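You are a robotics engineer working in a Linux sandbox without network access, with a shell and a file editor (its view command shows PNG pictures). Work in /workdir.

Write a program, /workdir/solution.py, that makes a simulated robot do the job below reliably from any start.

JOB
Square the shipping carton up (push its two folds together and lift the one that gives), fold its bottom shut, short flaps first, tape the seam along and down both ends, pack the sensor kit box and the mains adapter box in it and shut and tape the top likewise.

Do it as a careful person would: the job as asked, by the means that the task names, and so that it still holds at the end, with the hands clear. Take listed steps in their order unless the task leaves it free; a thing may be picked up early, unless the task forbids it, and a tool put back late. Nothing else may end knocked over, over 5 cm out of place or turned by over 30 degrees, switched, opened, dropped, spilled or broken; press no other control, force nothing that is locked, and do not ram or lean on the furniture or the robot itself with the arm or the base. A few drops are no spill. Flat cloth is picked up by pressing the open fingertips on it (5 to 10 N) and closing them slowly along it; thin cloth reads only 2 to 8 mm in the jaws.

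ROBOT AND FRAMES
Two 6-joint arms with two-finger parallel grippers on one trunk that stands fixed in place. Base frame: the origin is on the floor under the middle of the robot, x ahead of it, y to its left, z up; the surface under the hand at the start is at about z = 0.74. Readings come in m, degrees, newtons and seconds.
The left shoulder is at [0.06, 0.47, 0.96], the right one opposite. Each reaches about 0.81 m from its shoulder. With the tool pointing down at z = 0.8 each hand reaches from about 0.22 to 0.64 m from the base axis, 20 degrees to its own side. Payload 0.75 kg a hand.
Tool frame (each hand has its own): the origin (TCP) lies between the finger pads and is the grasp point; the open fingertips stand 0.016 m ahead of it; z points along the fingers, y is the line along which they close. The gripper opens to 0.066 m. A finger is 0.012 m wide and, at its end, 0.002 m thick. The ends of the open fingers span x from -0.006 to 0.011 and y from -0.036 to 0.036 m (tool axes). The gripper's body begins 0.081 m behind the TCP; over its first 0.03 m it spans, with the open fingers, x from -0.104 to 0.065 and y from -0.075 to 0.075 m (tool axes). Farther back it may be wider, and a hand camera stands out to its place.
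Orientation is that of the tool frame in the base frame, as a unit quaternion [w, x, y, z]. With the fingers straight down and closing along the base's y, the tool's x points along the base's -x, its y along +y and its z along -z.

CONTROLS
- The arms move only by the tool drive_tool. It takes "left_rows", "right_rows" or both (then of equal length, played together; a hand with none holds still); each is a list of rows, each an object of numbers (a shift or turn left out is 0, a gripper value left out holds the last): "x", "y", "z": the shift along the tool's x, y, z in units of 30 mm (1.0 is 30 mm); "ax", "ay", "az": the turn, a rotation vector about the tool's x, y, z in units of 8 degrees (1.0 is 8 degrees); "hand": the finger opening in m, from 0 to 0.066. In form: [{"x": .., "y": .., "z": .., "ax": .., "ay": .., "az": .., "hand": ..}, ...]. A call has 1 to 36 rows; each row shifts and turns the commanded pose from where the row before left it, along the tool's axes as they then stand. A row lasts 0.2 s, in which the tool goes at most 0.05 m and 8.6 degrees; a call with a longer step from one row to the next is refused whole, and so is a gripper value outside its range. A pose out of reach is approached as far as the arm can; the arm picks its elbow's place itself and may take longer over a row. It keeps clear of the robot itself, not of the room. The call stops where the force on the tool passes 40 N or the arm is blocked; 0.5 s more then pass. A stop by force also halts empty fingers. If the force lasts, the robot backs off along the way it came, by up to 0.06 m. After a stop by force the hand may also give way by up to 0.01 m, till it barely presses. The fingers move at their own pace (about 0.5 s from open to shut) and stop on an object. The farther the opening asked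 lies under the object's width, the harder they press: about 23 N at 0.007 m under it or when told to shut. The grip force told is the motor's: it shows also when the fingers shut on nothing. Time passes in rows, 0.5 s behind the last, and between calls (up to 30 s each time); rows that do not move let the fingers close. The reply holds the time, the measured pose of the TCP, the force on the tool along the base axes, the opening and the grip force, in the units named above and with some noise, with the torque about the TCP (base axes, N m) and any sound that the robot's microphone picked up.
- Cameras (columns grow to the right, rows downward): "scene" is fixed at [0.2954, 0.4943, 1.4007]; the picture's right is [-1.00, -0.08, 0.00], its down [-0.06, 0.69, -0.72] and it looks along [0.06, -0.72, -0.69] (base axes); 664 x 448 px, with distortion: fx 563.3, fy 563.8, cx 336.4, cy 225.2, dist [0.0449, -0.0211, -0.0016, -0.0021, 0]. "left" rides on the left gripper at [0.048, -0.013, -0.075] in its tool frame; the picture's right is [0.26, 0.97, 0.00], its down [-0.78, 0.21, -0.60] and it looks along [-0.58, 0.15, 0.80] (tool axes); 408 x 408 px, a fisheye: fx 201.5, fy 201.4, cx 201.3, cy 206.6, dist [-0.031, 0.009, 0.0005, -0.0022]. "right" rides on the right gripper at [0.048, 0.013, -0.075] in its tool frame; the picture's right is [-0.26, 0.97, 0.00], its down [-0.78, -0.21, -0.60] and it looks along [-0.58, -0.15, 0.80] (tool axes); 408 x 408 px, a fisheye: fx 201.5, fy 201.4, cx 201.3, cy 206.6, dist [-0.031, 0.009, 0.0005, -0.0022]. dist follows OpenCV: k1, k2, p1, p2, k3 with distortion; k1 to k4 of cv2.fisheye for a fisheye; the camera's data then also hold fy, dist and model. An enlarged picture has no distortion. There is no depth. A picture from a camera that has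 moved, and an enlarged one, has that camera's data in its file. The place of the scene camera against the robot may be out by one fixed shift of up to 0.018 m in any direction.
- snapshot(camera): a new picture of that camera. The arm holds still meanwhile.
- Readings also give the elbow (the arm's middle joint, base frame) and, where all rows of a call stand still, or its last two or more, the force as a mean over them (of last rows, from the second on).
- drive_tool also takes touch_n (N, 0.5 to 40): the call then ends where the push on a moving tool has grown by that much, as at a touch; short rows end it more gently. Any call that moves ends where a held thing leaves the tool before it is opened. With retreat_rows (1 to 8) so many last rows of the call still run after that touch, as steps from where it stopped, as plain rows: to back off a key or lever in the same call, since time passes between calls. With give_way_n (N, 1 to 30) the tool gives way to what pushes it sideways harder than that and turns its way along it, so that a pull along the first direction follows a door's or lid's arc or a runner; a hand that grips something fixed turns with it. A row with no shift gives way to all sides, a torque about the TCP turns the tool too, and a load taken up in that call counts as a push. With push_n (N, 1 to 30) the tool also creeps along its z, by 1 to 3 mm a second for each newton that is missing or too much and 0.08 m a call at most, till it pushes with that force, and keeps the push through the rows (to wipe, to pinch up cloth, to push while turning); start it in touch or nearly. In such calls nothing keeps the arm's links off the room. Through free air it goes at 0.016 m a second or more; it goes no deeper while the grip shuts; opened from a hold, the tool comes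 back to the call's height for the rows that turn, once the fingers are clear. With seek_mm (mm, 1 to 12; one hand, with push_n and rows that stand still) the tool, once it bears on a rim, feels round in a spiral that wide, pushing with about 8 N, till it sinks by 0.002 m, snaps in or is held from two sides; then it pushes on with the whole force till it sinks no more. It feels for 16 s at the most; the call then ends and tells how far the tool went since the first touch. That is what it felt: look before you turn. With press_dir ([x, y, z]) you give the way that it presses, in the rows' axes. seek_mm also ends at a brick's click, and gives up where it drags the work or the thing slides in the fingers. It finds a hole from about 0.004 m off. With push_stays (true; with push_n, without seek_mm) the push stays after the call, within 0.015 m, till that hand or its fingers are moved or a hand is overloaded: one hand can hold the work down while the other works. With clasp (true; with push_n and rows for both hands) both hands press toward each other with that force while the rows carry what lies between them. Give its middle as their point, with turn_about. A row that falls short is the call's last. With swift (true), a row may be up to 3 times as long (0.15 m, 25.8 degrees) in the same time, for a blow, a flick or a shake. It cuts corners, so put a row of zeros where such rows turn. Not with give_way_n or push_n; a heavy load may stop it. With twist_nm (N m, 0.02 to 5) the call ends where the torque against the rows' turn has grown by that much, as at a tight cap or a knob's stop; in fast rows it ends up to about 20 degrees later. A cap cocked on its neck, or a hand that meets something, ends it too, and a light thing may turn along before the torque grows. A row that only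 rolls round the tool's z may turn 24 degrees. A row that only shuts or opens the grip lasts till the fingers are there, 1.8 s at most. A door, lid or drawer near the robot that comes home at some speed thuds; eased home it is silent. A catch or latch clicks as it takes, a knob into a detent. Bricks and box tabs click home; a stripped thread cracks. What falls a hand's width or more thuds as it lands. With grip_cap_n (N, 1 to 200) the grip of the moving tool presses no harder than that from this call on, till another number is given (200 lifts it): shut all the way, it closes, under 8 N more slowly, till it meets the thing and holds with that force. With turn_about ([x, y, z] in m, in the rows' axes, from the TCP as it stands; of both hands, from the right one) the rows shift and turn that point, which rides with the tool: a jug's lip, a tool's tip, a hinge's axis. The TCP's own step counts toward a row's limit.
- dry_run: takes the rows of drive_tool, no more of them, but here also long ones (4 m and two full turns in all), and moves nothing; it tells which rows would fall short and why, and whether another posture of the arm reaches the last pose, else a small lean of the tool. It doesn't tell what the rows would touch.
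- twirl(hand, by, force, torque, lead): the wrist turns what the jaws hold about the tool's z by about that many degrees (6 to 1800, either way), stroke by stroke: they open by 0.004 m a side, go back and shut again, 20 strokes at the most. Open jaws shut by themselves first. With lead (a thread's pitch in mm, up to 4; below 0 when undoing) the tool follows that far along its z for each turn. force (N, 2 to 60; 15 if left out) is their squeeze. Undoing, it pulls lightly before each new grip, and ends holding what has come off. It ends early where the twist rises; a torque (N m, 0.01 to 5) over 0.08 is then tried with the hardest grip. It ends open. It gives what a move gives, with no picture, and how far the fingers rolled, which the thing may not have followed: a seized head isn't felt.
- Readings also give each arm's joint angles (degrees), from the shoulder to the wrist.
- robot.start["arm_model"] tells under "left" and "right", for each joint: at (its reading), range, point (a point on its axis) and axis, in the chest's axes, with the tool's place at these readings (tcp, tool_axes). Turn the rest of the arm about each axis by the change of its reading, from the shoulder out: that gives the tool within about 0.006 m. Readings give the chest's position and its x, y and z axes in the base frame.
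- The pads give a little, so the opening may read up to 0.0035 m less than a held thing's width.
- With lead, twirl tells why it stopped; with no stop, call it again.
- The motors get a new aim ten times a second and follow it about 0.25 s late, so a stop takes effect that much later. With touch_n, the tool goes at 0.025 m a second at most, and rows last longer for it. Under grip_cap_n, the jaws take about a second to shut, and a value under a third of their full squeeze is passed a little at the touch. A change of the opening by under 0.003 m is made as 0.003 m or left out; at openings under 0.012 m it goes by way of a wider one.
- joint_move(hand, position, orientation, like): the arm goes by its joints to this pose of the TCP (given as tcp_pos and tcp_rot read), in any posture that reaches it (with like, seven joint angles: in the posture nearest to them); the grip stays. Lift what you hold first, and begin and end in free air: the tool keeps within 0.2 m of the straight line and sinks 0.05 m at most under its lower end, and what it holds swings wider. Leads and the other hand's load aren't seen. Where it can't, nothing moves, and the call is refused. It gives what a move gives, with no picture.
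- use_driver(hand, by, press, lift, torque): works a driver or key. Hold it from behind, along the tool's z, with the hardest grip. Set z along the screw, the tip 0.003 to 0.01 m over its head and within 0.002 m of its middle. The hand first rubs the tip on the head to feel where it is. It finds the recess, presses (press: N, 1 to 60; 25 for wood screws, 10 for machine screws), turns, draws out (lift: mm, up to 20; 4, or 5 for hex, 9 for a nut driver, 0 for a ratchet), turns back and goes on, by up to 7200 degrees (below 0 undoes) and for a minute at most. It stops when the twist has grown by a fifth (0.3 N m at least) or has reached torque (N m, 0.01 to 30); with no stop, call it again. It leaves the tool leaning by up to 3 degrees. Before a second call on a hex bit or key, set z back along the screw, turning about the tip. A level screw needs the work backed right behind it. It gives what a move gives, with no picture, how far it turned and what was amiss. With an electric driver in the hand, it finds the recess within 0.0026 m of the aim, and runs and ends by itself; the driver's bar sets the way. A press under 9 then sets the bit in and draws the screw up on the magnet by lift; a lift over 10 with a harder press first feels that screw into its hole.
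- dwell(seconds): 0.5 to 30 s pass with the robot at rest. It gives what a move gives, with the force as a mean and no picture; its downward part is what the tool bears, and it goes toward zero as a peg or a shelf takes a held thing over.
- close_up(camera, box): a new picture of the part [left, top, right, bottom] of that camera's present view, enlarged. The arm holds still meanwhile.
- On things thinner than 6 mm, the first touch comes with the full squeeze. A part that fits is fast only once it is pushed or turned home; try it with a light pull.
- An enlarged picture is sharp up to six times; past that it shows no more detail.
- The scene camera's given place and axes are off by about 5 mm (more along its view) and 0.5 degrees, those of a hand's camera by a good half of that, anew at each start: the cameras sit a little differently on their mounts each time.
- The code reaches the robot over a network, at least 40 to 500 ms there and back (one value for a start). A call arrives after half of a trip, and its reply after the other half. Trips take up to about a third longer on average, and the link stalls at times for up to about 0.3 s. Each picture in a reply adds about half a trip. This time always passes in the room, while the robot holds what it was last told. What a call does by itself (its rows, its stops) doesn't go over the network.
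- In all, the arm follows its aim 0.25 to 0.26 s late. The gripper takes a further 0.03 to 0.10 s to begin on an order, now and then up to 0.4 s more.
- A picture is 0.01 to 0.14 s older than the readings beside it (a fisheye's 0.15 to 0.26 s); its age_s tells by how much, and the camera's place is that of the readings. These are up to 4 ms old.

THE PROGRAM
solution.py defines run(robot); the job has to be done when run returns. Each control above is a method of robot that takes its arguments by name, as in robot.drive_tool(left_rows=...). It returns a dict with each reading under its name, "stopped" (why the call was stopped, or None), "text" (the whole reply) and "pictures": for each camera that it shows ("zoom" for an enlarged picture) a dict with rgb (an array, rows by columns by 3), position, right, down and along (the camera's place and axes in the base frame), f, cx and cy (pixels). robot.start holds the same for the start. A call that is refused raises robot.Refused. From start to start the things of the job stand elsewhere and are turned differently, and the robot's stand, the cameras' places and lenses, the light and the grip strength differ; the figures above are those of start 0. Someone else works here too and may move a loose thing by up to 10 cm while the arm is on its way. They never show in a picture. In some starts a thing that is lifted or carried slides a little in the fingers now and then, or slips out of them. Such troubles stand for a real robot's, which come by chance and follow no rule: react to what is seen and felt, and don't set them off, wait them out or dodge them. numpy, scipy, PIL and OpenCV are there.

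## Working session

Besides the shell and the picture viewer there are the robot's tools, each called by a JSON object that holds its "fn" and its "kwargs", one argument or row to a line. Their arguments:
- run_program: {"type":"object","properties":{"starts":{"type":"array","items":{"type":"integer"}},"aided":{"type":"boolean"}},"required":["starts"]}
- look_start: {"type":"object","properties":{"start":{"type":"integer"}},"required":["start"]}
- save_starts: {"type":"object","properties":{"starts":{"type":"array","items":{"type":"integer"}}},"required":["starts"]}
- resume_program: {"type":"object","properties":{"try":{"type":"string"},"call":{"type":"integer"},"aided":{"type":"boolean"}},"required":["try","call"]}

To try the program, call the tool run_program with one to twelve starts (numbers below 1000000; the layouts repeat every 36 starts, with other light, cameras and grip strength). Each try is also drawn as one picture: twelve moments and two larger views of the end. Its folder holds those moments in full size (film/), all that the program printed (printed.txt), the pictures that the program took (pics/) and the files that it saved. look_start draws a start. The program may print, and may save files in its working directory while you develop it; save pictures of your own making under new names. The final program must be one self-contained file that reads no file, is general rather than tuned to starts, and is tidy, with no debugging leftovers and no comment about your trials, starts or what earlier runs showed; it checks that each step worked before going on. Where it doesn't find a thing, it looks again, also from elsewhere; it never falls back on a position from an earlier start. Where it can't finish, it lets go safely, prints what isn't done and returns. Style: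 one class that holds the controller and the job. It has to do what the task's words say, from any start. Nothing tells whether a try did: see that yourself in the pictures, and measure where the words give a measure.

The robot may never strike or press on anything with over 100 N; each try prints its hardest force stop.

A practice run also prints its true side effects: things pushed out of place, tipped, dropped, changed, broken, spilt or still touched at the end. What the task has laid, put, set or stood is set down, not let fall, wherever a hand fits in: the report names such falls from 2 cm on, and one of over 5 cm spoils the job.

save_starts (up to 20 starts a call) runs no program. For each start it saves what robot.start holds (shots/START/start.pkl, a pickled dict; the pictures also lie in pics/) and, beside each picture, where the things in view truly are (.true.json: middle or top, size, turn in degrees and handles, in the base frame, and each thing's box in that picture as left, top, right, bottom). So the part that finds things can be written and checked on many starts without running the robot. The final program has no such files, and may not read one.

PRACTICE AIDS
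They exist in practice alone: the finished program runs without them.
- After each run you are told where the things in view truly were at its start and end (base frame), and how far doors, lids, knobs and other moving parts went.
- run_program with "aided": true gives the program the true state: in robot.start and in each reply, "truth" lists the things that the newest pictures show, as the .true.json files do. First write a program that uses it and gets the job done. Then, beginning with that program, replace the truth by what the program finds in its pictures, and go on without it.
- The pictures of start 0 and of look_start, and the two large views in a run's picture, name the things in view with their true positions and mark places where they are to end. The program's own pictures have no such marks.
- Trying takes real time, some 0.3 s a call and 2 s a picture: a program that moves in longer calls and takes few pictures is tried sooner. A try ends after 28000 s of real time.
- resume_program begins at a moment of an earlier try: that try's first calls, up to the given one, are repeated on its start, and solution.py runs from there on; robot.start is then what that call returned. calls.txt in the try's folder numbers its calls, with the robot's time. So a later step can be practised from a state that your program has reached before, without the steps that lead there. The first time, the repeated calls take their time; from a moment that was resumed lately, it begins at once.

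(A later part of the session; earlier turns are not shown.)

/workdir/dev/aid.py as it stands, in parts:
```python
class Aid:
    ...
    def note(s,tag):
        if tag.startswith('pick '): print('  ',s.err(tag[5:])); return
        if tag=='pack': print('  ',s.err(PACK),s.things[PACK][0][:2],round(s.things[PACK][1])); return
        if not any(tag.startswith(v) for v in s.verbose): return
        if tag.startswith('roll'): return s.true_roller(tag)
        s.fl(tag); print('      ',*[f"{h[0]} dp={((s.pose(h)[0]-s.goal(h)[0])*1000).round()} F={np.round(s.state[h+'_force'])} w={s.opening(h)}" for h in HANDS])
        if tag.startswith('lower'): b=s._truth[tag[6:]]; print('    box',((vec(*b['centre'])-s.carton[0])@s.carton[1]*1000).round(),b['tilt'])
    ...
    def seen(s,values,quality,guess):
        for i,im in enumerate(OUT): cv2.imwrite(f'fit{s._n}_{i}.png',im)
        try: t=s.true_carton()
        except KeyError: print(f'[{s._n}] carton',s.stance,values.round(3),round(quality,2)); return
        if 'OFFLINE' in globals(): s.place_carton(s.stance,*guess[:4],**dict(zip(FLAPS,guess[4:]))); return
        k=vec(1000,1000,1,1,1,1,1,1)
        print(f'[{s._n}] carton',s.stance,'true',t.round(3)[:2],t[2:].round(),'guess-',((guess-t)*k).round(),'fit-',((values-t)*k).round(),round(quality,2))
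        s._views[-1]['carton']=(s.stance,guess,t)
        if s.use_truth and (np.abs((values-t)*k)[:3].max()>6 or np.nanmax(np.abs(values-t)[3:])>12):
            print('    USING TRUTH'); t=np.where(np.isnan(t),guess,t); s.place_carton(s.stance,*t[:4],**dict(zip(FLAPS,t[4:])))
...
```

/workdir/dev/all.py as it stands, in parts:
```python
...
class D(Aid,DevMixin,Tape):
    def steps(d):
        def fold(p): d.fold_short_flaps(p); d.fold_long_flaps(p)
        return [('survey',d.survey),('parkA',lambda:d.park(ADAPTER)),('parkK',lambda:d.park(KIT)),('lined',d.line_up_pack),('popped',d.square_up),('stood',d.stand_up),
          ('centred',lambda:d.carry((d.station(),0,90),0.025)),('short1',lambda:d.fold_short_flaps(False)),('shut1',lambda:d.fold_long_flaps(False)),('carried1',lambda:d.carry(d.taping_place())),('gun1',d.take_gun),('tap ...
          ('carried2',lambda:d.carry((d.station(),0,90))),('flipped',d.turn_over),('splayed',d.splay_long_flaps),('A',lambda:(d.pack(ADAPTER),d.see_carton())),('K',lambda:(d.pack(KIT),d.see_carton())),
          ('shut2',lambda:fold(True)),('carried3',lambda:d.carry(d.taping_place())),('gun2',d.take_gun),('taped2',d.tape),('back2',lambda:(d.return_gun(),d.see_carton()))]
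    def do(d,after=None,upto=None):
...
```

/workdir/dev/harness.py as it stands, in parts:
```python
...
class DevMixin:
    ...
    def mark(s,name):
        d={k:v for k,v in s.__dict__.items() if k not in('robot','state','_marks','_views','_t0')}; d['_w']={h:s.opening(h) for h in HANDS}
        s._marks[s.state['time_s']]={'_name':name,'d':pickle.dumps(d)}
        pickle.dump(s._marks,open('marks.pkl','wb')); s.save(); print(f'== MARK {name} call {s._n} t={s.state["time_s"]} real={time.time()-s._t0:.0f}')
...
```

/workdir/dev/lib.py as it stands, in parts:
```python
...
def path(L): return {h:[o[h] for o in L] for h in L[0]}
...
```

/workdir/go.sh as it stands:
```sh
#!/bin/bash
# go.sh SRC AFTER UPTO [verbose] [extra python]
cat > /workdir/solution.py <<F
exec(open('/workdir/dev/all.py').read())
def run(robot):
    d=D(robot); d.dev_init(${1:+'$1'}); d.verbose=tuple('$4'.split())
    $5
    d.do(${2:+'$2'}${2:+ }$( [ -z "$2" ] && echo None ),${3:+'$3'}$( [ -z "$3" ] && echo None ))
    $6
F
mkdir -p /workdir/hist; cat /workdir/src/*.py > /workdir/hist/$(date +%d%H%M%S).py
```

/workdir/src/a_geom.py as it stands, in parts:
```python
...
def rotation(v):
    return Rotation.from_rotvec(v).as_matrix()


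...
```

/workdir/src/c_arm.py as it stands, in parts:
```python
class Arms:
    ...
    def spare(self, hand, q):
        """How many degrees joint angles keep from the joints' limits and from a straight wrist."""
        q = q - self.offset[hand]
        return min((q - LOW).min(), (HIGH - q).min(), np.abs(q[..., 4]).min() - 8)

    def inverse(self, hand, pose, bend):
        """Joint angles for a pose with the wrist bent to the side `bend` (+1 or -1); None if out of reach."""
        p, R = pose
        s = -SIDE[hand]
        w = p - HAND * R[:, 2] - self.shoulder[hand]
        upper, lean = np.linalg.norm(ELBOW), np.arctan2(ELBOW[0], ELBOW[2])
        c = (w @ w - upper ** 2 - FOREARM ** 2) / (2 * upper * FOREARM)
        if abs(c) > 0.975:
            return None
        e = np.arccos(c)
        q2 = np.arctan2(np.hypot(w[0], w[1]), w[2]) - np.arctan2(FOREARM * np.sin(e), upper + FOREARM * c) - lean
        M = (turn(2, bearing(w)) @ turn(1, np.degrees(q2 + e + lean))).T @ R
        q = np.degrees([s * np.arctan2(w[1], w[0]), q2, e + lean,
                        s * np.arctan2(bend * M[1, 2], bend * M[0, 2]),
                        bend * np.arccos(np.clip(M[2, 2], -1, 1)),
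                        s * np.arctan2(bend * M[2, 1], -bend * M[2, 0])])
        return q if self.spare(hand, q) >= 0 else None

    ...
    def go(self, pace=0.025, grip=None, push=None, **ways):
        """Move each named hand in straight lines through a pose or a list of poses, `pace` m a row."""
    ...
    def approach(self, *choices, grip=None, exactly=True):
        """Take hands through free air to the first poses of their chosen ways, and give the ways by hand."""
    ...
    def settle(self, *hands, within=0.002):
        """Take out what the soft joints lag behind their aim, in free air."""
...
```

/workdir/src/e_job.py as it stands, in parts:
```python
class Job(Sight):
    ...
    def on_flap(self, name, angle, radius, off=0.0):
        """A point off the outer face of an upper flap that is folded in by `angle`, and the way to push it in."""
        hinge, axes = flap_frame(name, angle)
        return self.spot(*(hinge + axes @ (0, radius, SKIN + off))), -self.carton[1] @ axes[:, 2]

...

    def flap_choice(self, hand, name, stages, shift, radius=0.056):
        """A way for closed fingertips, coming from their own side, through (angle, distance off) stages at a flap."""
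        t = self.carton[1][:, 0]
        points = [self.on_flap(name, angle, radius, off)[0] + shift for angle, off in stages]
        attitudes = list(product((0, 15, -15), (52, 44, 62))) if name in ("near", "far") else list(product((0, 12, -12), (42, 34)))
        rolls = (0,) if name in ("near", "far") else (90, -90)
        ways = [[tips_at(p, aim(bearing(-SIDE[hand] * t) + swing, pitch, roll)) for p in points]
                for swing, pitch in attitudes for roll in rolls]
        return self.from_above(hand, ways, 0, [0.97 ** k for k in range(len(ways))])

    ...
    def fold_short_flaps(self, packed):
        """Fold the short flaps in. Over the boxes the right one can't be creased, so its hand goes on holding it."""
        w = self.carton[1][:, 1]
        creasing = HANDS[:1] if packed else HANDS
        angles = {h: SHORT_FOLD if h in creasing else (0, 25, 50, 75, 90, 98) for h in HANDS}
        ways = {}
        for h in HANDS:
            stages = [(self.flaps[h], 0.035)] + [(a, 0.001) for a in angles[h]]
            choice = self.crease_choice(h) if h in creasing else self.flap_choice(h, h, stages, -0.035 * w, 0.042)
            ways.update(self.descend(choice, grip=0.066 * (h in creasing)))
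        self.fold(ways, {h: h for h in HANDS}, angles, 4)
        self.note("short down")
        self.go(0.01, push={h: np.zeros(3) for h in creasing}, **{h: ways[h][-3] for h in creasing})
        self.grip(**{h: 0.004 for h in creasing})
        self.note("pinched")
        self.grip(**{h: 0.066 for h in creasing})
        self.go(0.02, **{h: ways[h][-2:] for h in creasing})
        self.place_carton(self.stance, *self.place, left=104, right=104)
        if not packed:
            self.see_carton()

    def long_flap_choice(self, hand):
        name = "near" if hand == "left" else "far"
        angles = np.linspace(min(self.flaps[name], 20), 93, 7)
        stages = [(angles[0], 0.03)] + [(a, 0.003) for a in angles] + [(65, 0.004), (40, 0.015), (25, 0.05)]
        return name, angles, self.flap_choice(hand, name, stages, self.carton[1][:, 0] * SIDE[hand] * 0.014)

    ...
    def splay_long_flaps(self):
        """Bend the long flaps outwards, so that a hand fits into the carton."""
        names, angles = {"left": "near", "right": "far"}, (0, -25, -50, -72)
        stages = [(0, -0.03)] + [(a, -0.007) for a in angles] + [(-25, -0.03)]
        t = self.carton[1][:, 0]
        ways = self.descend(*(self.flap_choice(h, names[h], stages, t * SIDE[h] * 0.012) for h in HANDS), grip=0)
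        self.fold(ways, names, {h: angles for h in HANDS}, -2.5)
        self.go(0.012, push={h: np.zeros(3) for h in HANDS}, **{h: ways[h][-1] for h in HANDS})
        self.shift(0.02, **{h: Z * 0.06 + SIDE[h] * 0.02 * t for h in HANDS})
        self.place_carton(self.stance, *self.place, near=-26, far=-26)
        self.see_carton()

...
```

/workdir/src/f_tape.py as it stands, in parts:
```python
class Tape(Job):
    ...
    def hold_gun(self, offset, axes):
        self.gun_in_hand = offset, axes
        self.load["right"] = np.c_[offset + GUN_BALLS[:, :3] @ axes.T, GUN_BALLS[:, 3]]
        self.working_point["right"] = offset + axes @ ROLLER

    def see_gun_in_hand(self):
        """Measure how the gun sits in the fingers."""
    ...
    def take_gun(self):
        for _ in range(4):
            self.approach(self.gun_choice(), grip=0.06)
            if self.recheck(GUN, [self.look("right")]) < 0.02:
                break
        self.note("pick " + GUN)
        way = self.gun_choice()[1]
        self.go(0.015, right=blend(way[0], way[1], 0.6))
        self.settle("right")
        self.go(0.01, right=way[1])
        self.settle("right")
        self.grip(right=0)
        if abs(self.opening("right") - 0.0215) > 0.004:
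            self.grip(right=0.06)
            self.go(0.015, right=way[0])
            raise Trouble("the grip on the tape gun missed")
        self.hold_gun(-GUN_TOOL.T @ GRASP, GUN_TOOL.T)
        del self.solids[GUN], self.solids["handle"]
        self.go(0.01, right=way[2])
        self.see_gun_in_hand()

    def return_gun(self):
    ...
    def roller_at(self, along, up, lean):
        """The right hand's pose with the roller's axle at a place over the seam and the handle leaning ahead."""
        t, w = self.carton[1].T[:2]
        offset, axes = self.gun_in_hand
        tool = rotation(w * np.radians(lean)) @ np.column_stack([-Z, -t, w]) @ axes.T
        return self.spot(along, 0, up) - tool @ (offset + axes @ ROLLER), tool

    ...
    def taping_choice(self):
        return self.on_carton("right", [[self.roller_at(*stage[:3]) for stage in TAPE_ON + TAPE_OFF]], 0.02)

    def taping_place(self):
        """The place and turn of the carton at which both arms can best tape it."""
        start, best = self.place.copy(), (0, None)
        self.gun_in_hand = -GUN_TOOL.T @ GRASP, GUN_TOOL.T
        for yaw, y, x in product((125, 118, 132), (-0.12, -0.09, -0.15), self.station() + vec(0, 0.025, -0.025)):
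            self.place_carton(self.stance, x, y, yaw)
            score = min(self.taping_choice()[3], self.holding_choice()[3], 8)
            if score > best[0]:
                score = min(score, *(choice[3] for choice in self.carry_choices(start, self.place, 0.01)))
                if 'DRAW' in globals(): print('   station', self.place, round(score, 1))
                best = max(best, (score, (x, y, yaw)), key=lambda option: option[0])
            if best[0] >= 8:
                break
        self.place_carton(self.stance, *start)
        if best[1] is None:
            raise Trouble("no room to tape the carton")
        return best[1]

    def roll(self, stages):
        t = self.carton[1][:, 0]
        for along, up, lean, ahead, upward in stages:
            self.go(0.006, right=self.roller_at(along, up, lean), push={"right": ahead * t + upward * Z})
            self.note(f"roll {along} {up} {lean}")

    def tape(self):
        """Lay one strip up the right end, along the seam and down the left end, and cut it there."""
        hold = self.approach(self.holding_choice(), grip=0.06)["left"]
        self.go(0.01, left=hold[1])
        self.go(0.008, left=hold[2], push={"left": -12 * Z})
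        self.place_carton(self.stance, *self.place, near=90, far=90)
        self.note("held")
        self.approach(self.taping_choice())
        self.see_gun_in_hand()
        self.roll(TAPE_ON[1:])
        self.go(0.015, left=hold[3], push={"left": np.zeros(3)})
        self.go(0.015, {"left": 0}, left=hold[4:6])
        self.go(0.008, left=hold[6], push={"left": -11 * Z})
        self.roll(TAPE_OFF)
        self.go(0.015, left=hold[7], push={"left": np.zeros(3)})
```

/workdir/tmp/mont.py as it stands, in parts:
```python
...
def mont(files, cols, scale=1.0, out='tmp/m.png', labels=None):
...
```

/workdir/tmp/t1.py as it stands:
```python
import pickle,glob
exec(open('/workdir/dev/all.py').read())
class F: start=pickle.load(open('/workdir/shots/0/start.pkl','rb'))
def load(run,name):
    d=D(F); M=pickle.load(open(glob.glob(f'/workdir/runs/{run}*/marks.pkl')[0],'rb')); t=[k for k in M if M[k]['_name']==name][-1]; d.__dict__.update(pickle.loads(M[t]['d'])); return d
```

{"fn": "resume_program", "kwargs": {
  "try": "070_start9",
  "call": 197,
  "aided": true
}}

```text
start 9: the program ran to its end; ended at 589 s after 112 calls; force stops 0; side effects: pk carton back bottom is still touched; pk gun is still touched; pk node is still touched; pk adapter is still touched; pk gun does not stay where it was left; picture: runs/075_start9/film.png
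truly, at the start (base frame, m): sensor kit box middle [0.631, 0.087, 0.76], turned 86.0 degrees; shipping carton inside top [0.406, -0.058, 0.818], turned -90.0 degrees; mains adapter box middle [0.5, 0.184, 0.76], turned 149.0 degrees; shipping carton back bottom flap middle [0.36, -0.208, 0.751], turned to 0.0 degrees (shut 90.0, open 0.0); shipping carton left bottom flap middle [0.366, -0.028, 0.748], turned to 0.0 degrees (shut 90.0, open 0.0); shipping carton front bottom flap middle [0.361, -0.058, 0.742], turned to 0.0 degrees (shut 90.0, open 0.0); blue patch lead middle [0.363, 0.322, 0.743]; shipping carton right bottom flap middle [0.364, -0.238, 0.744], turned to -0.0 degrees (shut 90.0, open 0.0); shipping carton back wall middle [0.449, -0.209, 0.751], turned to 178.0 degrees (shut 90.0, open 0.0); shipping carton left wall middle [0.45, -0.029, 0.748], turned to 2.0 degrees (shut 90.0, open 0.0); blue patch plug middle [0.472, 0.298, 0.746], turned -90.0 degrees; shipping carton right wall middle [0.449, -0.239, 0.744], turned to 2.0 degrees (shut 90.0, open 0.0); blue patch plug middle [0.472, 0.346, 0.746], turned -90.0 degrees; shipping carton left top flap middle [0.535, -0.029, 0.748], turned to 0.0 degrees (shut 90.0, open 0.0); shipping carton back top flap middle [0.538, -0.209, 0.751], turned to 0.0 degrees (shut 90.0, open 0.0); shipping carton front top flap middle [0.539, -0.059, 0.742], turned to 0.0 degrees (shut 90.0, open 0.0)
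truly, at the end (base frame, m): shipping carton middle [0.327, -0.161, 0.866], turned -55.0 degrees; sensor kit box middle [0.093, -0.02, 0.853], turned -1.0 degrees; shipping carton inside top [0.39, -0.118, 0.911], turned -55.0 degrees; mains adapter box middle [0.102, 0.08, 0.853], turned -1.0 degrees; shipping carton back bottom flap middle [0.425, -0.101, 0.917], turned to 90.4 degrees (shut 90.0, open 0.0); shipping carton left bottom flap middle [0.351, -0.065, 0.91], turned to 94.4 degrees (shut 90.0, open 0.0); red tape gun middle [0.291, 0.026, 1.062], turned -57.0 degrees; shipping carton back wall middle [0.457, -0.079, 0.866], turned to 92.6 degrees (shut 90.0, open 0.0); shipping carton left wall middle [0.331, -0.032, 0.866], turned to 87.4 degrees (shut 90.0, open 0.0); shipping carton front bottom flap middle [0.358, -0.14, 0.917], turned to 90.4 degrees (shut 90.0, open 0.0); shipping carton right bottom flap middle [0.432, -0.176, 0.91], turned to 94.2 degrees (shut 90.0, open 0.0); shipping carton back top flap middle [0.456, -0.08, 0.778], turned to 0.9 degrees (shut 90.0, open 0.0); shipping carton left top flap middle [0.331, -0.032, 0.781], turned to 0.0 degrees (shut 90.0, open 0.0); shipping carton right wall middle [0.453, -0.208, 0.866], turned to 87.4 degrees (shut 90.0, open 0.0); shipping carton front top flap middle [0.327, -0.161, 0.778], turned to 0.4 degrees (shut 90.0, open 0.0); shipping carton right top flap middle [0.452, -0.208, 0.782], turned to 0.1 degrees (shut 90.0, open 0.0)
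truly, parts that move: shipping carton back bottom flap turns from 90 (shut) to 0 (open) degrees: 0 at the start, -1.5 to 90.4 on the way, 90.4 at the end; shipping carton left bottom flap turns from 90 (shut) to 0 (open) degrees: 0 at the start, 0 to 172 on the way, 94.4 at the end; shipping carton front bottom flap turns from 90 (shut) to 0 (open) degrees: 0 at the start, -1.5 to 90.6 on the way, 90.4 at the end; shipping carton right bottom flap turns from 90 (shut) to 0 (open) degrees: -0 at the start, -0 to 172 on the way, 94.2 at the end; shipping carton back wall turns from 90 (shut) to 0 (open) degrees: 178 at the start, 87.6 to 178 on the way, 92.6 at the end; shipping carton left wall turns from 90 (shut) to 0 (open) degrees: 2 at the start, 2 to 92.4 on the way, 87.4 at the end; shipping carton right wall turns from 90 (shut) to 0 (open) degrees: 2 at the start, 2 to 92.4 on the way, 87.4 at the end; shipping carton left top flap turns from 90 (shut) to 0 (open) degrees: 0 at the start, 0 to 0 on the way, 0 at the end
. 16. -2. 14. 14. -1.  1.] fit- [-1.  1.  1.  1.  7. 12. -5. -0.] 0.7
    USING TRUTH
== MARK shut1 call 244 t=450.1 real=93
   station [  0.39  -0.12 125.  ] 8
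[262] carton inverted true [ 0.392 -0.12 ] [125.   2.  94.  94.  49.  47.] guess- [-3.  0.  0. -2.  0.  0.  0.  0.] fit- [-2.  1.  0.  1. -2.  0. -2. -0.] 0.71
== MARK carried1 call 262 t=496.9 real=149
   recheck tape gun [  0.433   -0.4094 -12.4071] 0.87
   tape g err [ 2. -0.] -0.4
   in hand [ 0.2361 -0.0066  2.3426 -0.2759 -0.7972 -0.2108] 0.88
== MARK gun1 call 273 t=519.6 real=176
[280] held wall 87 l94 r94 f90 b90 c=[ 0.392 -0.12   0.866] yaw=125 tilt=90       l dp=[2. 2. 7.] F=[-0. -0. 20.] w=0.0591 r dp=[-2. -1. -5.] F=[ 2.  1. -7.] w=0.0217
   in hand [ 3.8419 -0.0447  1.4213 -0.1693  5.2031 -0.202 ] 0.82
[286] roll -0.135 0.002 -20 true [-135.    1.    1.] read [-134.    1.    1.] F [-0. -0. -8.] carton [-2. -2.  1.] 0
[288] roll -0.1213 0.002 -20 true [-124.    1.   -0.] read [-119.    1.    3.] F [-8. -5. -4.] carton [-2. -2.  1.] 0
[290] roll -0.1213 0.05 -20 true [-122.   -3.   50.] read [-114.   -1.   55.] F [-6. -1. -7.] carton [-2. -2.  1.] 0
[292] roll -0.1213 0.07 -20 true [-112.   -5.   77.] read [-107.   -3.   80.] F [ 0.  0. -8.] carton [-2. -2.  1.] 0
[294] roll -0.1 0.072 -15 true [-75.   0.  75.] read [-69.   2.  78.] F [-1. -7. -2.] carton [-2. -2.  1.] 0
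[296] roll -0.095 0.0648 -10 true [-70.   1.  70.] read [-68.   4.  70.] F [-3. -5.  5.] carton [-2. -2.  1.] 0
[298] roll -0.07 0.0648 0 true [-42.   7.  69.] read [-41.   8.  70.] F [-1.  1. -0.] carton [-2. -2.  1.] 0
[300] roll -0.04 0.0648 15 true [-12.   5.  69.] read [-11.   3.  69.] F [-4.  3.  6.] carton [-2. -2.  1.] 0
[305] roll 0.07 0.0648 28 true [72.  6. 69.] read [76.  2. 67.] F [-5.  4.  4.] carton [-2. -1.  1.] 0
[307] roll 0.1 0.0648 38 true [97.  6. 68.] read [105.   3.  64.] F [-7.  6.  2.] carton [-2. -1.  1.] 0
[309] roll 0.115 0.061 46 true [109.   4.  68.] read [114.   2.  63.] F [-10.   6.   0.] carton [-2. -1.  1.] 0
  File "/workdir/src/f_tape.py", line 123, in tape
    self.roll(TAPE_OFF)
    ~~~~~~~~~^^^^^^^^^^
  File "/workdir/src/f_tape.py", line 107, in roll
    self.go(0.006, right=self.roller_at(along, up, lean), push={"right": ahead * t + upward * Z})
    ~~~~~~~^^^^^^^^^^^^^^^^^^^^^^^^^^^^^^^^^^^^^^^^^^^^^^^^^^^^^^^^^^^^^^^^^^^^^^^^^^^^^^^^^^^^^^
  File "/workdir/src/c_arm.py", line 250, in go
    raise Trouble("a move lies out of reach")
<run_path>.Trouble: a move lies out of reach
```

```bash
cd /workdir; head -c 2300 runs/075_start9/printed.txt | cut -c1-200; cat > tmp/t2.py <<'E'
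exec(open('tmp/t1.py').read())
d=load('075','gun1')
off,ax=d.gun_in_hand
for spin in (0,5.2,-5):
  S=ax@rotation(np.radians([0,spin,0])); d.hold_gun(off+ax@GRASP-S@GRASP,S); print('spin',spin)
  for st in TAPE_ON[1:3]+TAPE_ON[-1:]+TAPE_OFF:
    P=d.roller_at(*st[:3]); print(st[:3],P[0].round(2),[None if q is None else (q.round(),round(d.spare('right',q))) for b in (1,-1) for q in [d.inverse('right',P,b)]])
E
python3 tmp/t2.py | sed 's/array//g' | head -30; python3 -c "
import glob,sys,cv2; sys.path.insert(0,'tmp'); from mont import mont
f=sorted(glob.glob('runs/075_start9/pics/*scene.png')); f=[f[i] for i in (-10,-8,-6,-4,-3,-1)]; print(f); mont([cv2.imread(x)[60:448,100:500] for x in f],3,1.2)"
```

```text
restored stood 378.0 378.4
== MARK centred call 197 t=378.4 real=0
[219] carton inverted true [0.395 0.001] [ 89.   3. 110. 110.  -1.  -1.] guess- [-11.   1.   1.  -3.  -6.  -6.   2.  -3.] fit- [-5.  1.  0. -0. -1. -2.  4. -4.] 0.66
== MARK short1 call 219 t=415.5 real=43
[226] fold-near 0 wall 92 l96 r96 f10 b9 c=[0.395 0.002 0.866] yaw=79 tilt=90       l dp=[8. 4. 1.] F=[-6.  7.  0.] w=0.0 r dp=[-5.  3. -0.] F=[12.  5.  1.] w=0.0
[228] fold-near 1 wall 92 l96 r96 f16 b14 c=[ 0.395 -0.001  0.866] yaw=75 tilt=90       l dp=[6. 4. 0.] F=[-7.  6.  2.] w=0.0 r dp=[ 0. -4. -1.] F=[12.  4.  1.] w=0.0
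[230] fold-near 2 wall 91 l94 r94 f23 b18 c=[ 0.396 -0.005  0.866] yaw=73 tilt=90       l dp=[-1.  1.  2.] F=[-9.  6.  5.] w=0.0 r dp=[10. -9.  1.] F=[15.  3.  2.] w=0.0
[232] fold-near 3 wall 90 l94 r94 f45 b23 c=[ 0.39  -0.005  0.866] yaw=73 tilt=90       l dp=[-4. -2.  2.] F=[-9.  5.  4.] w=0.0 r dp=[ 13. -11.   8.] F=[12.  2.  4.] w=0.0
[234] fold-near 4 wall 89 l94 r94 f61 b45 c=[ 0.389 -0.005  0.866] yaw=73 tilt=90       l dp=[-6. -4.  2.] F=[-8.  3.  6.] w=0.0 r dp=[ 9. -7. 11.] F=[9. 2. 6.] w=0.0
[236] fold-near 5 wall 89 l94 r94 f79 b66 c=[ 0.389 -0.005  0.866] yaw=73 tilt=90       l dp=[-7. -6.  3.] F=[-4.  2.  6.] w=0.0 r dp=[ 7. -5. 11.] F=[8. 4. 6.] w=0.0
[238] fold-near 6 wall 89 l94 r94 f91 b89 c=[ 0.39  -0.005  0.866] yaw=73 tilt=90       l dp=[-7. -6.  7.] F=[-2. -1. 11.] w=0.0 r dp=[ 7. -4. 10.] F=[5. 2. 7.] w=0.0
[239] long down wall 89 l94 r94 f91 b89 c=[ 0.39  -0.005  0.866] yaw=73 tilt=90       l dp=[-7. -6.  7.] F=[-2. -1. 11.] w=0.0 r dp=[ 7. -4. 10.] F=[5. 2. 7.] w=0.0
[244] carton inverted true [ 0.39  -0.001] [74.  2. 94. 94. 49. 47.] guess- [-0.  3. 16. -2. 14. 14. -1.  1.] fit- [-1.  1.  1.  1.  7. 12. -5. -0.] 0.7
    USING TRUTH
== MARK shut1 call 244 t=450.1 real=93
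   station [  0.39  -0.12 125.  ] 8
[262] carton inverted true [ 0.392 -0.12 ] [125.   2.  94.  94.  49.  47.] guess- [-3.  0.  0. -2.  0.  0.  0.  0.] fit- [-2.  1.  0.  1. -2.  0. -2. -0.] 0.71
== MARK carried1 call 262 t=496.9 real=149
   recheck tape gun [  0.433   -0.4094 -12.4071] 0.87
   tape g err [ 2. -0.] -0.4
   in hand [ 0.2361 -0.0066  2.3426 -0.2759 -0.7972 -0.2108] 0.88
== MARK gun1 call 273 t=519.6 real=176
[280] held wall 87 l94 r94 f90 b90 c=[ 0.392 -0.12   
spin 0
(-0.135, 0.002, -20) [ 0.53 -0.31  1.04] [(([  6.,   4., 106.,  58.,  41., -54.]), 32), (([   6.,    4.,  106., -122.,  -41.,  126.]), 33)]
(-0.1213, 0.002, -20) [ 0.52 -0.3   1.04] [(([  8.,   3., 107.,  58.,  39., -53.]), 30), (([   8.,    3.,  107., -122.,  -39.,  127.]), 32)]
(-0.04, 0.0648, 15) [ 0.41 -0.13  1.12] [(([ 54.,  -4.,  98., -37.,  44.,  30.]), 35), (([  54.,   -4.,   98.,  143.,  -44., -150.]), 24)]
(0.07, 0.0648, 28) [ 0.32 -0.01  1.12] [(([ 77.,  14.,  78., -55.,  66.,  42.]), 53), (([  77.,   14.,   78.,  125.,  -66., -138.]), 36)]
(0.1, 0.0648, 38) [0.29 0.04 1.1 ] [(([ 84.,  27.,  63., -60.,  77.,  38.]), 41), (([  84.,   27.,   63.,  120.,  -77., -142.]), 25)]
(0.115, 0.061, 46) [0.26 0.07 1.08] [(([ 87.,  37.,  52., -65.,  84.,  33.]), 31), (([  87.,   37.,   52.,  115.,  -84., -147.]), 18)]
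(0.1218, 0.048, 53) [0.25 0.09 1.06] [(([ 90.,  46.,  43., -68.,  88.,  29.]), 22), (([  90.,   46.,   43.,  112.,  -88., -151.]), 15)]
(0.1213, 0.044, 56) [0.25 0.1  1.04] [(([ 90.,  49.,  41., -70.,  89.,  27.]), 19), (([  90.,   49.,   41.,  110.,  -89., -153.]), 13)]
(0.1213, 0.008, 57) [0.24 0.1  1.01] [(([ 90.,  51.,  45., -71.,  88.,  32.]), 17), (([  90.,   51.,   45.,  109.,  -88., -148.]), 15)]
(0.1213, 0.008, 35) [0.28 0.05 1.05] [(([ 84.,  29.,  69., -61.,  72.,  48.]), 39), (([  84.,   29.,   69.,  119.,  -72., -132.]), 30)]
(0.1213, -0.025, 35) [0.28 0.05 1.02] [(([ 84.,  30.,  73., -62.,  70.,  53.]), 37), (([  84.,   30.,   73.,  118.,  -70., -127.]), 32)]
(0.16, -0.02, 35) [0.26 0.08 1.02] [(([ 87.,  37.,  61., -61.,  75.,  49.]), 31), (([  87.,   37.,   61.,  119.,  -75., -131.]), 27)]
(0.18, 0.04, 40) [0.24 0.11 1.07] [(([ 90.,  49.,  30., -61.,  88.,  30.]), 19), (([  90.,   49.,   30.,  119.,  -88., -150.]), 14)]
spin 5.2
(-0.135, 0.002, -20) [ 0.53 -0.31  1.04] [(([  7.,   5., 101.,  49.,  46., -46.]), 37), (([   7.,    5.,  101., -131.,  -46.,  134.]), 38)]
(-0.1213, 0.002, -20) [ 0.52 -0.3   1.04] [(([  8.,   4., 103.,  49.,  44., -45.]), 35), (([   8.,    4.,  103., -131.,  -44.,  135.]), 36)]
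(-0.04, 0.0648, 15) [ 0.41 -0.13  1.12] [(([ 54.,  -2.,  93., -32.,  51.,  25.]), 42), (([  54.,   -2.,   93.,  148.,  -51., -155.]), 20)]
(0.07, 0.0648, 28) [ 0.32 -0.01  1.12] [(([ 77.,  17.,  71., -50.,  72.,  38.]), 51), (([  77.,   17.,   71.,  130.,  -72., -142.]), 30)]
(0.1, 0.0648, 38) [0.29 0.04 1.1 ] [(([ 83.,  31.,  55., -57.,  83.,  34.]), 37), (([  83.,   31.,   55.,  123.,  -83., -146.]), 19)]
(0.115, 0.061, 46) [0.26 0.07 1.08] [(([ 87.,  42.,  41., -62.,  91.,  27.]), 25), (([  87.,   42.,   41.,  118.,  -91., -153.]), 12)]
(0.1218, 0.048, 53) [0.25 0.09 1.06] [(([ 89.,  53.,  28., -66.,  95.,  21.]), 14), (([  89.,   53.,   28.,  114.,  -95., -159.]), 7)]
(0.1213, 0.044, 56) [0.25 0.1  1.04] [None, None]
(0.1213, 0.008, 57) [0.24 0.1  1.01] [(([ 90.,  57.,  31., -68.,  94.,  25.]), 10), (([  90.,   57.,   31.,  112.,  -94., -155.]), 8)]
(0.1213, 0.008, 35) [0.28 0.05 1.05] [(([ 84.,  32.,  62., -56.,  78.,  43.]), 36), (([  84.,   32.,   62.,  124.,  -78., -137.]), 24)]
(0.1213, -0.025, 35) [0.28 0.05 1.02] [(([ 84.,  33.,  67., -57.,  75.,  48.]), 35), (([  84.,   33.,   67.,  123.,  -75., -132.]), 28)]
(0.16, -0.02, 35) [0.26 0.08 1.02] [(([ 87.,  40.,  53., -56.,  81.,  44.]), 28), (([  87.,   40.,   53.,  124.,  -81., -136.]), 22)]
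(0.18, 0.04, 40) [0.24 0.11 1.07] [None, None]
spin -5
(-0.135, 0.002, -20) [ 0.53 -0.31  1.04] [(([  6.,   3., 110.,  68.,  37., -64.]), 28), (([   6.,    3.,  110., -112.,  -37.,  116.]), 30)]
['runs/075_start9/pics/338_scene.png', 'runs/075_start9/pics/342_scene.png', 'runs/075_start9/pics/346_scene.png', 'runs/075_start9/pics/350_scene.png', 'runs/075_start9/pics/355_scene.png', 'runs/075_start9/pics/359_scene.png']
```

View /workdir/tmp/m.png

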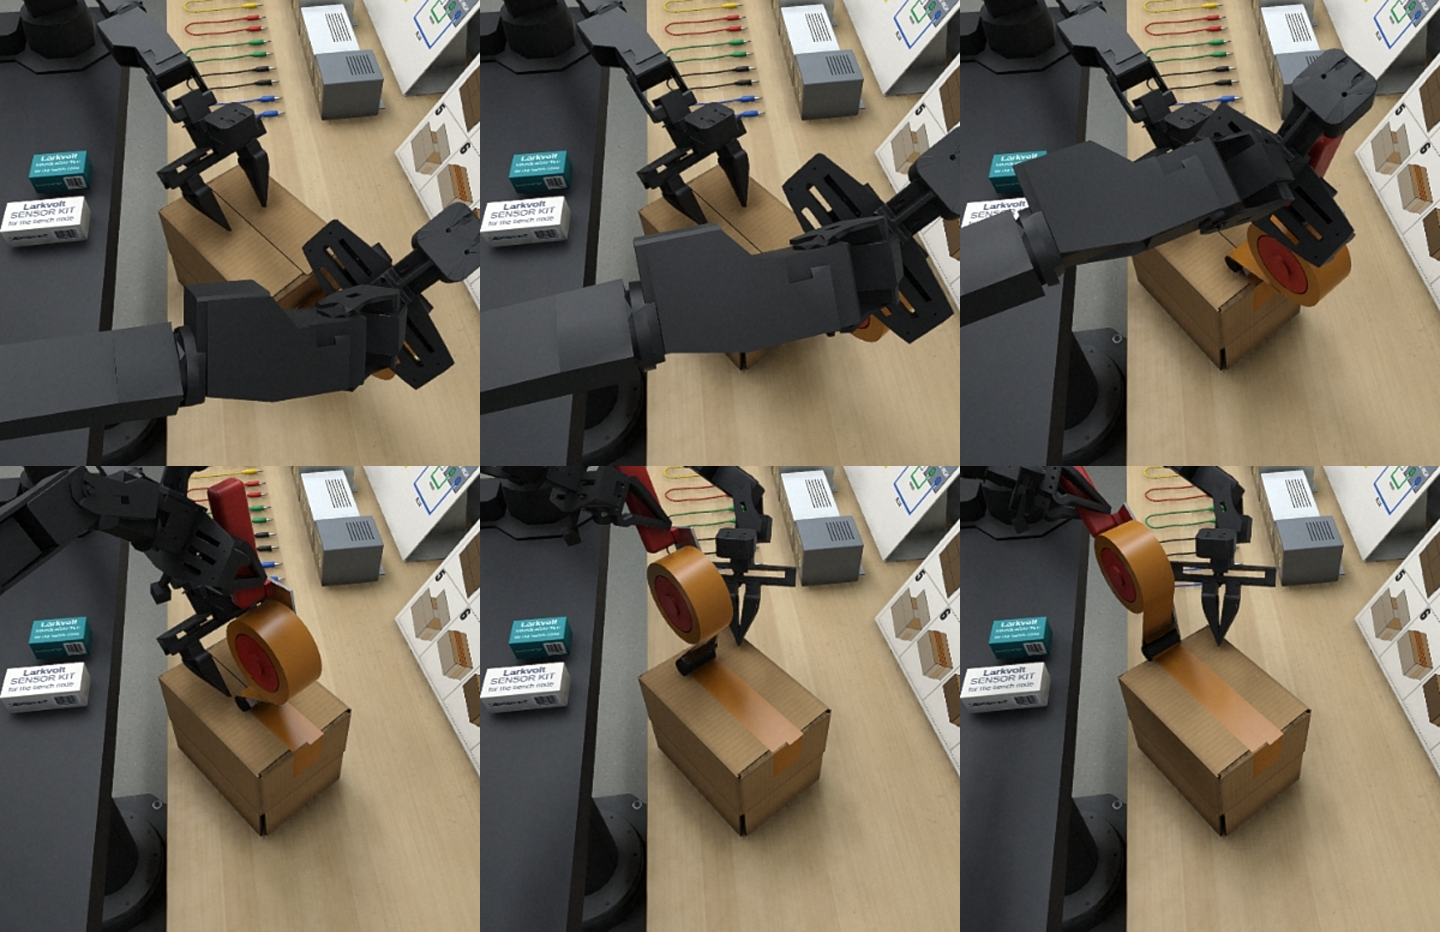

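```bash
cd /workdir; python3 - <<'E'
s=open('src/c_arm.py').read()
s=s.replace('''from the joints' limits and from a straight wrist."""
        q = q - self.offset[hand]
        return min((q - LOW).min(), (HIGH - q).min(), np.abs(q[..., 4]).min() - 8)''','''from the joints' limits and from a straight wrist or elbow."""
        q = q - self.offset[hand]
        return min((q - LOW).min(), (HIGH - q).min(), np.abs(q[..., 4]).min() - 8, (q[..., 2].min() - 21) / 2.5)''')
s=s.replace("if abs(c) > 0.975:","if abs(c) > 0.99:")
open('src/c_arm.py','w').write(s)
s=open('src/e_job.py').read()
s=s.replace('''    def flap_choice(self, hand, name, stages, shift, radius=0.056):
        """A way for closed fingertips, coming from their own side, through (angle, distance off) stages at a flap."""
        t = self.carton[1][:, 0]
        points = [self.on_flap(name, angle, radius, off)[0] + shift for angle, off in stages]
''','''    def flap_choice(self, hand, name, stages):
        """A way for closed fingertips, coming from their own side, through (angle, distance off) stages at a flap."""
        t, w = self.carton[1].T[:2]
        if name in HANDS:
            points = [self.on_flap(name, angle, 0.042, off)[0] - 0.035 * w for angle, off in stages]
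        else:
            points = [self.on_flap(name, angle, 0.056, off)[0] + SIDE[hand] * t * np.interp(angle, (-40, 0, 70), (0, -0.012, 0.004))
                      for angle, off in stages]
''')
s=s.replace("self.flap_choice(h, h, stages, -0.035 * w, 0.042)","self.flap_choice(h, h, stages)")
s=s.replace("        w = self.carton[1][:, 1]\n        creasing","        creasing")
s=s.replace("self.flap_choice(hand, name, stages, self.carton[1][:, 0] * SIDE[hand] * 0.014)","self.flap_choice(hand, name, stages)")
s=s.replace("self.flap_choice(h, names[h], stages, t * SIDE[h] * 0.012)","self.flap_choice(h, names[h], stages)")
open('src/e_job.py','w').write(s)
s=open('src/f_tape.py').read()
s=s.replace('''        self.go(0.01, right=way[2])
        self.see_gun_in_hand()
''','''        self.go(0.015, right=way[2])
''')
s=s.replace('''        self.note("held")
        self.approach(self.taping_choice())
        self.see_gun_in_hand()
        self.roll(TAPE_ON[1:])
''','''        self.note("held")
        self.take_gun()
        self.approach(self.taping_choice(), exactly=False)
        self.see_gun_in_hand()
        self.go(right=self.roller_at(*TAPE_ON[0][:3]))
        self.settle("right")
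        self.roll(TAPE_ON[1:])
''')
s=s.replace('''        self.roll(TAPE_OFF)
''','''        self.roll(TAPE_OFF[:6])
        self.mark('laid')
        self.roll(TAPE_OFF[6:])
''')
s=s.replace("product((125, 118, 132), (-0.12, -0.09, -0.15),","product((125, 118, 132), (-0.15, -0.12, -0.18, -0.09),")
open('src/f_tape.py','w').write(s)
s=open('dev/all.py').read()
s=s.replace("('gun1',d.take_gun),","").replace("('gun2',d.take_gun),","")
open('dev/all.py','w').write(s)
s=open('dev/aid.py').read()
s=s.replace("np.nanmax(np.abs(values-t)[3:])>12","abs(values-t)[3]>8")
open('dev/aid.py','w').write(s)
E
./go.sh 075 short1 back1 "long roll"
```

```text
(no output)
```

{"fn": "resume_program", "kwargs": {
  "try": "075_start9",
  "call": 219,
  "aided": true
}}

```text
start 9: the program ran to its end; ended at 600 s after 95 calls; force stops 0; side effects: pk carton back bottom is still touched; pk gun is still touched; pk node is still touched; pk adapter is still touched; picture: runs/076_start9/film.png
truly, at the start (base frame, m): sensor kit box middle [0.631, 0.087, 0.76], turned 86.0 degrees; shipping carton inside top [0.406, -0.058, 0.818], turned -90.0 degrees; mains adapter box middle [0.5, 0.184, 0.76], turned 149.0 degrees; shipping carton back bottom flap middle [0.36, -0.208, 0.751], turned to 0.0 degrees (shut 90.0, open 0.0); shipping carton left bottom flap middle [0.366, -0.028, 0.748], turned to 0.0 degrees (shut 90.0, open 0.0); shipping carton front bottom flap middle [0.361, -0.058, 0.742], turned to 0.0 degrees (shut 90.0, open 0.0); blue patch lead middle [0.363, 0.322, 0.743]; shipping carton right bottom flap middle [0.364, -0.238, 0.744], turned to -0.0 degrees (shut 90.0, open 0.0); shipping carton back wall middle [0.449, -0.209, 0.751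], turned to 178.0 degrees (shut 90.0, open 0.0); shipping carton left wall middle [0.45, -0.029, 0.748], turned to 2.0 degrees (shut 90.0, open 0.0); blue patch plug middle [0.472, 0.298, 0.746], turned -90.0 degrees; shipping carton right wall middle [0.449, -0.239, 0.744], turned to 2.0 degrees (shut 90.0, open 0.0); blue patch plug middle [0.472, 0.346, 0.746], turned -90.0 degrees; shipping carton left top flap middle [0.535, -0.029, 0.748], turned to 0.0 degrees (shut 90.0, open 0.0); shipping carton back top flap middle [0.538, -0.209, 0.751], turned to 0.0 degrees (shut 90.0, open 0.0); shipping carton front top flap middle [0.539, -0.059, 0.742], turned to 0.0 degrees (shut 90.0, open 0.0)
truly, at the end (base frame, m): shipping carton middle [0.341, -0.202, 0.866], turned -52.0 degrees; sensor kit box middle [0.093, -0.02, 0.853], turned -1.0 degrees; shipping carton inside top [0.402, -0.154, 0.911], turned -52.0 degrees; mains adapter box middle [0.102, 0.08, 0.853], turned -1.0 degrees; shipping carton left bottom flap middle [0.36, -0.104, 0.91], turned to 94.4 degrees (shut 90.0, open 0.0); shipping carton back bottom flap middle [0.436, -0.135, 0.917], turned to 90.4 degrees (shut 90.0, open 0.0); red tape gun middle [0.272, 0.015, 0.98], turned -57.0 degrees; shipping carton left wall middle [0.338, -0.073, 0.866], turned to 87.4 degrees (shut 90.0, open 0.0); shipping carton back wall middle [0.466, -0.112, 0.866], turned to 92.6 degrees (shut 90.0, open 0.0); shipping carton front bottom flap middle [0.371, -0.178, 0.917], turned to 90.4 degrees (shut 90.0, open 0.0); shipping carton right bottom flap middle [0.447, -0.21, 0.91], turned to 95.2 degrees (shut 90.0, open 0.0); shipping carton left top flap middle [0.338, -0.073, 0.781], turned to 0.0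 degrees (shut 90.0, open 0.0); shipping carton right wall middle [0.47, -0.241, 0.866], turned to 87.4 degrees (shut 90.0, open 0.0); shipping carton front top flap middle [0.342, -0.201, 0.778], turned to 1.0 degrees (shut 90.0, open 0.0); shipping carton right top flap middle [0.469, -0.241, 0.782], turned to 0.1 degrees (shut 90.0, open 0.0); blue patch lead middle [0.363, 0.322, 0.743]
truly, parts that move: shipping carton back bottom flap turns from 90 (shut) to 0 (open) degrees: 0 at the start, -1.5 to 90.7 on the way, 90.4 at the end; shipping carton left bottom flap turns from 90 (shut) to 0 (open) degrees: 0 at the start, 0 to 172 on the way, 94.4 at the end; shipping carton front bottom flap turns from 90 (shut) to 0 (open) degrees: 0 at the start, -1.5 to 90.5 on the way, 90.4 at the end; shipping carton right bottom flap turns from 90 (shut) to 0 (open) degrees: -0 at the start, -0 to 172 on the way, 95.2 at the end; shipping carton back wall turns from 90 (shut) to 0 (open) degrees: 178 at the start, 90.3 to 178 on the way, 92.6 at the end; shipping carton left wall turns from 90 (shut) to 0 (open) degrees: 2 at the start, 2 to 89.7 on the way, 87.4 at the end; shipping carton right wall turns from 90 (shut) to 0 (open) degrees: 2 at the start, 2 to 89.7 on the way, 87.4 at the end; shipping carton left top flap turns from 90 (shut) to 0 (open) degrees: 0 at the start, 0 to 0 on the way, 0 at the end
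2118  0.144   3.5099 -0.3635 11.5098 -0.4017] 0.81
[279] roll -0.135 0.002 -20 true [-137.   -4.   -1.] read [-135.   -1.    2.] F [-5. -6. -4.] carton [-2.  0.  1.] 0
[281] roll -0.1213 0.002 -20 true [-123.    0.    0.] read [-120.    1.    3.] F [-9. -5. -4.] carton [-2.  0.  1.] 0
[283] roll -0.1213 0.05 -20 true [-124.   -1.   49.] read [-116.   -1.   54.] F [-4. -0. -8.] carton [-2.  0.  1.] 0
[285] roll -0.1213 0.07 -20 true [-117.   -3.   73.] read [-109.   -4.   79.] F [ 0.  0. -8.] carton [-2.  0.  1.] 0
[287] roll -0.1 0.072 -15 true [-82.  -1.  72.] read [-73.  -0.  77.] F [-4. -6. -2.] carton [-2.  0.  1.] 0
[289] roll -0.095 0.0648 -10 true [-74.   0.  69.] read [-71.   2.  71.] F [-3. -5.  4.] carton [-2.  0.  1.] 0
[291] roll -0.07 0.0648 0 true [-46.   4.  69.] read [-45.   3.  71.] F [-1. -5.  6.] carton [-2.  0.  1.] 0
[293] roll -0.04 0.0648 15 true [-14.   1.  69.] read [-12.   0.  71.] F [-2.  0.  5.] carton [-2.  0.  1.] 0
[298] roll 0.07 0.0648 28 true [74.  3. 69.] read [76.  1. 69.] F [-5.  4.  4.] carton [-2.  1.  1.] 0
[300] roll 0.1 0.0648 38 true [101.   3.  69.] read [106.   1.  67.] F [-6.  5.  3.] carton [-2.  1.  1.] 0
[302] roll 0.115 0.061 46 true [125.  11.  51.] read [126.   7.  50.] F [-9.  7. -8.] carton [-2.  1.  1.] 0
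[304] roll 0.1218 0.048 53 true [125.   6.  39.] read [125.   4.  40.] F [-4.  3. -4.] carton [-2.  1.  1.] 0
[306] roll 0.1213 0.044 56 true [125.   7.  30.] read [118.   4.  38.] F [-3.  7. -5.] carton [-2.  1.  1.] 0
[308] roll 0.1213 0.008 57 true [125.   8.  -5.] read [116.   3.   4.] F [ 5. -0. -1.] carton [-2.  1.  1.] 0
== MARK laid call 308 t=588.9 real=287
  !![309] heard: snap
[310] roll 0.1213 0.008 35 true [128.  11.   1.] read [117.   6.   6.] F [12. -7. -1.] carton [-2.  1.  1.] 0
[312] roll 0.1213 -0.025 35 true [150.   3. -30.] read [125.   6. -24.] F [10. -1.  4.] carton [-15.   0.   1.] 2
[314] roll 0.16 -0.02 35 true [192.   2. -29.] read [168.   8. -24.] F [-8.  6. -5.] carton [-15.   0.   1.] 2
  File "/workdir/src/f_tape.py", line 127, in tape
    self.roll(TAPE_OFF[6:])
    ~~~~~~~~~^^^^^^^^^^^^^^
  File "/workdir/src/f_tape.py", line 106, in roll
    self.go(0.006, right=self.roller_at(along, up, lean), push={"right": ahead * t + upward * Z})
    ~~~~~~~^^^^^^^^^^^^^^^^^^^^^^^^^^^^^^^^^^^^^^^^^^^^^^^^^^^^^^^^^^^^^^^^^^^^^^^^^^^^^^^^^^^^^^
  File "/workdir/src/c_arm.py", line 250, in go
    raise Trouble("a move lies out of reach")
<run_path>.Trouble: a move lies out of reach
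```

```bash
cd /workdir; head -12 runs/076_start9/printed.txt | cut -c1-200;  python3 -c "
import glob,sys,cv2; sys.path.insert(0,'tmp'); from mont import mont
f=sorted(glob.glob('runs/076_start9/pics/*scene.png')); f=[f[i] for i in (-7,-5,-4,-3,-2,-1)]; mont([cv2.imread(x)[100:420,130:430] for x in f],3,1.6)"
```

```text
restored short1 415.5 415.9
[234] long down wall 89 l94 r98 f90 b91 c=[ 0.393 -0.006  0.866] yaw=80 tilt=90       l dp=[-10. -10.   7.] F=[-0. -6.  7.] w=0.0 r dp=[0. 4. 9.] F=[ 3.  1. 20.] w=0.0
[239] carton inverted true [ 0.409 -0.001] [81.  3. 94. 95. 47. 50.] guess- [-19.   2.   8.  -3.  14.  13.   1.  -2.] fit- [-3.  1.  0.  1. 14. 11. -4. -1.] 0.74
== MARK shut1 call 239 t=447.6 real=51
   station [  0.39  -0.15 125.  ] 8
[256] carton inverted true [ 0.396 -0.147] [126.   2.  94.  95.  47.  50.] guess- [-7. -3. -1. -2. 14. 11. -4. -1.] fit- [-1.  1.  0.  1. 19. 15. -1. -1.] 0.62
== MARK carried1 call 256 t=490.0 real=107
   recheck tape gun [  0.4331  -0.4099 -12.405 ] 0.86
   tape g err [ 2. -1.] -0.4
   in hand [ 1.2118  0.144   3.5099 -0.3635 11.5098 -0.4017] 0.81
[279] roll -0.135 0.002 -20 true [-137.   -4.   -1.] read [-135.   -1.    2.] F [-5. -6. -4.] carton [-2.  0.  1.] 0
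[281] roll -0.1213 0.002 -20 true [-123.    0.    0.] read [-120.    1.    3.] F [-9. -5. -4.] carton [-2.  0.  1.] 0
```

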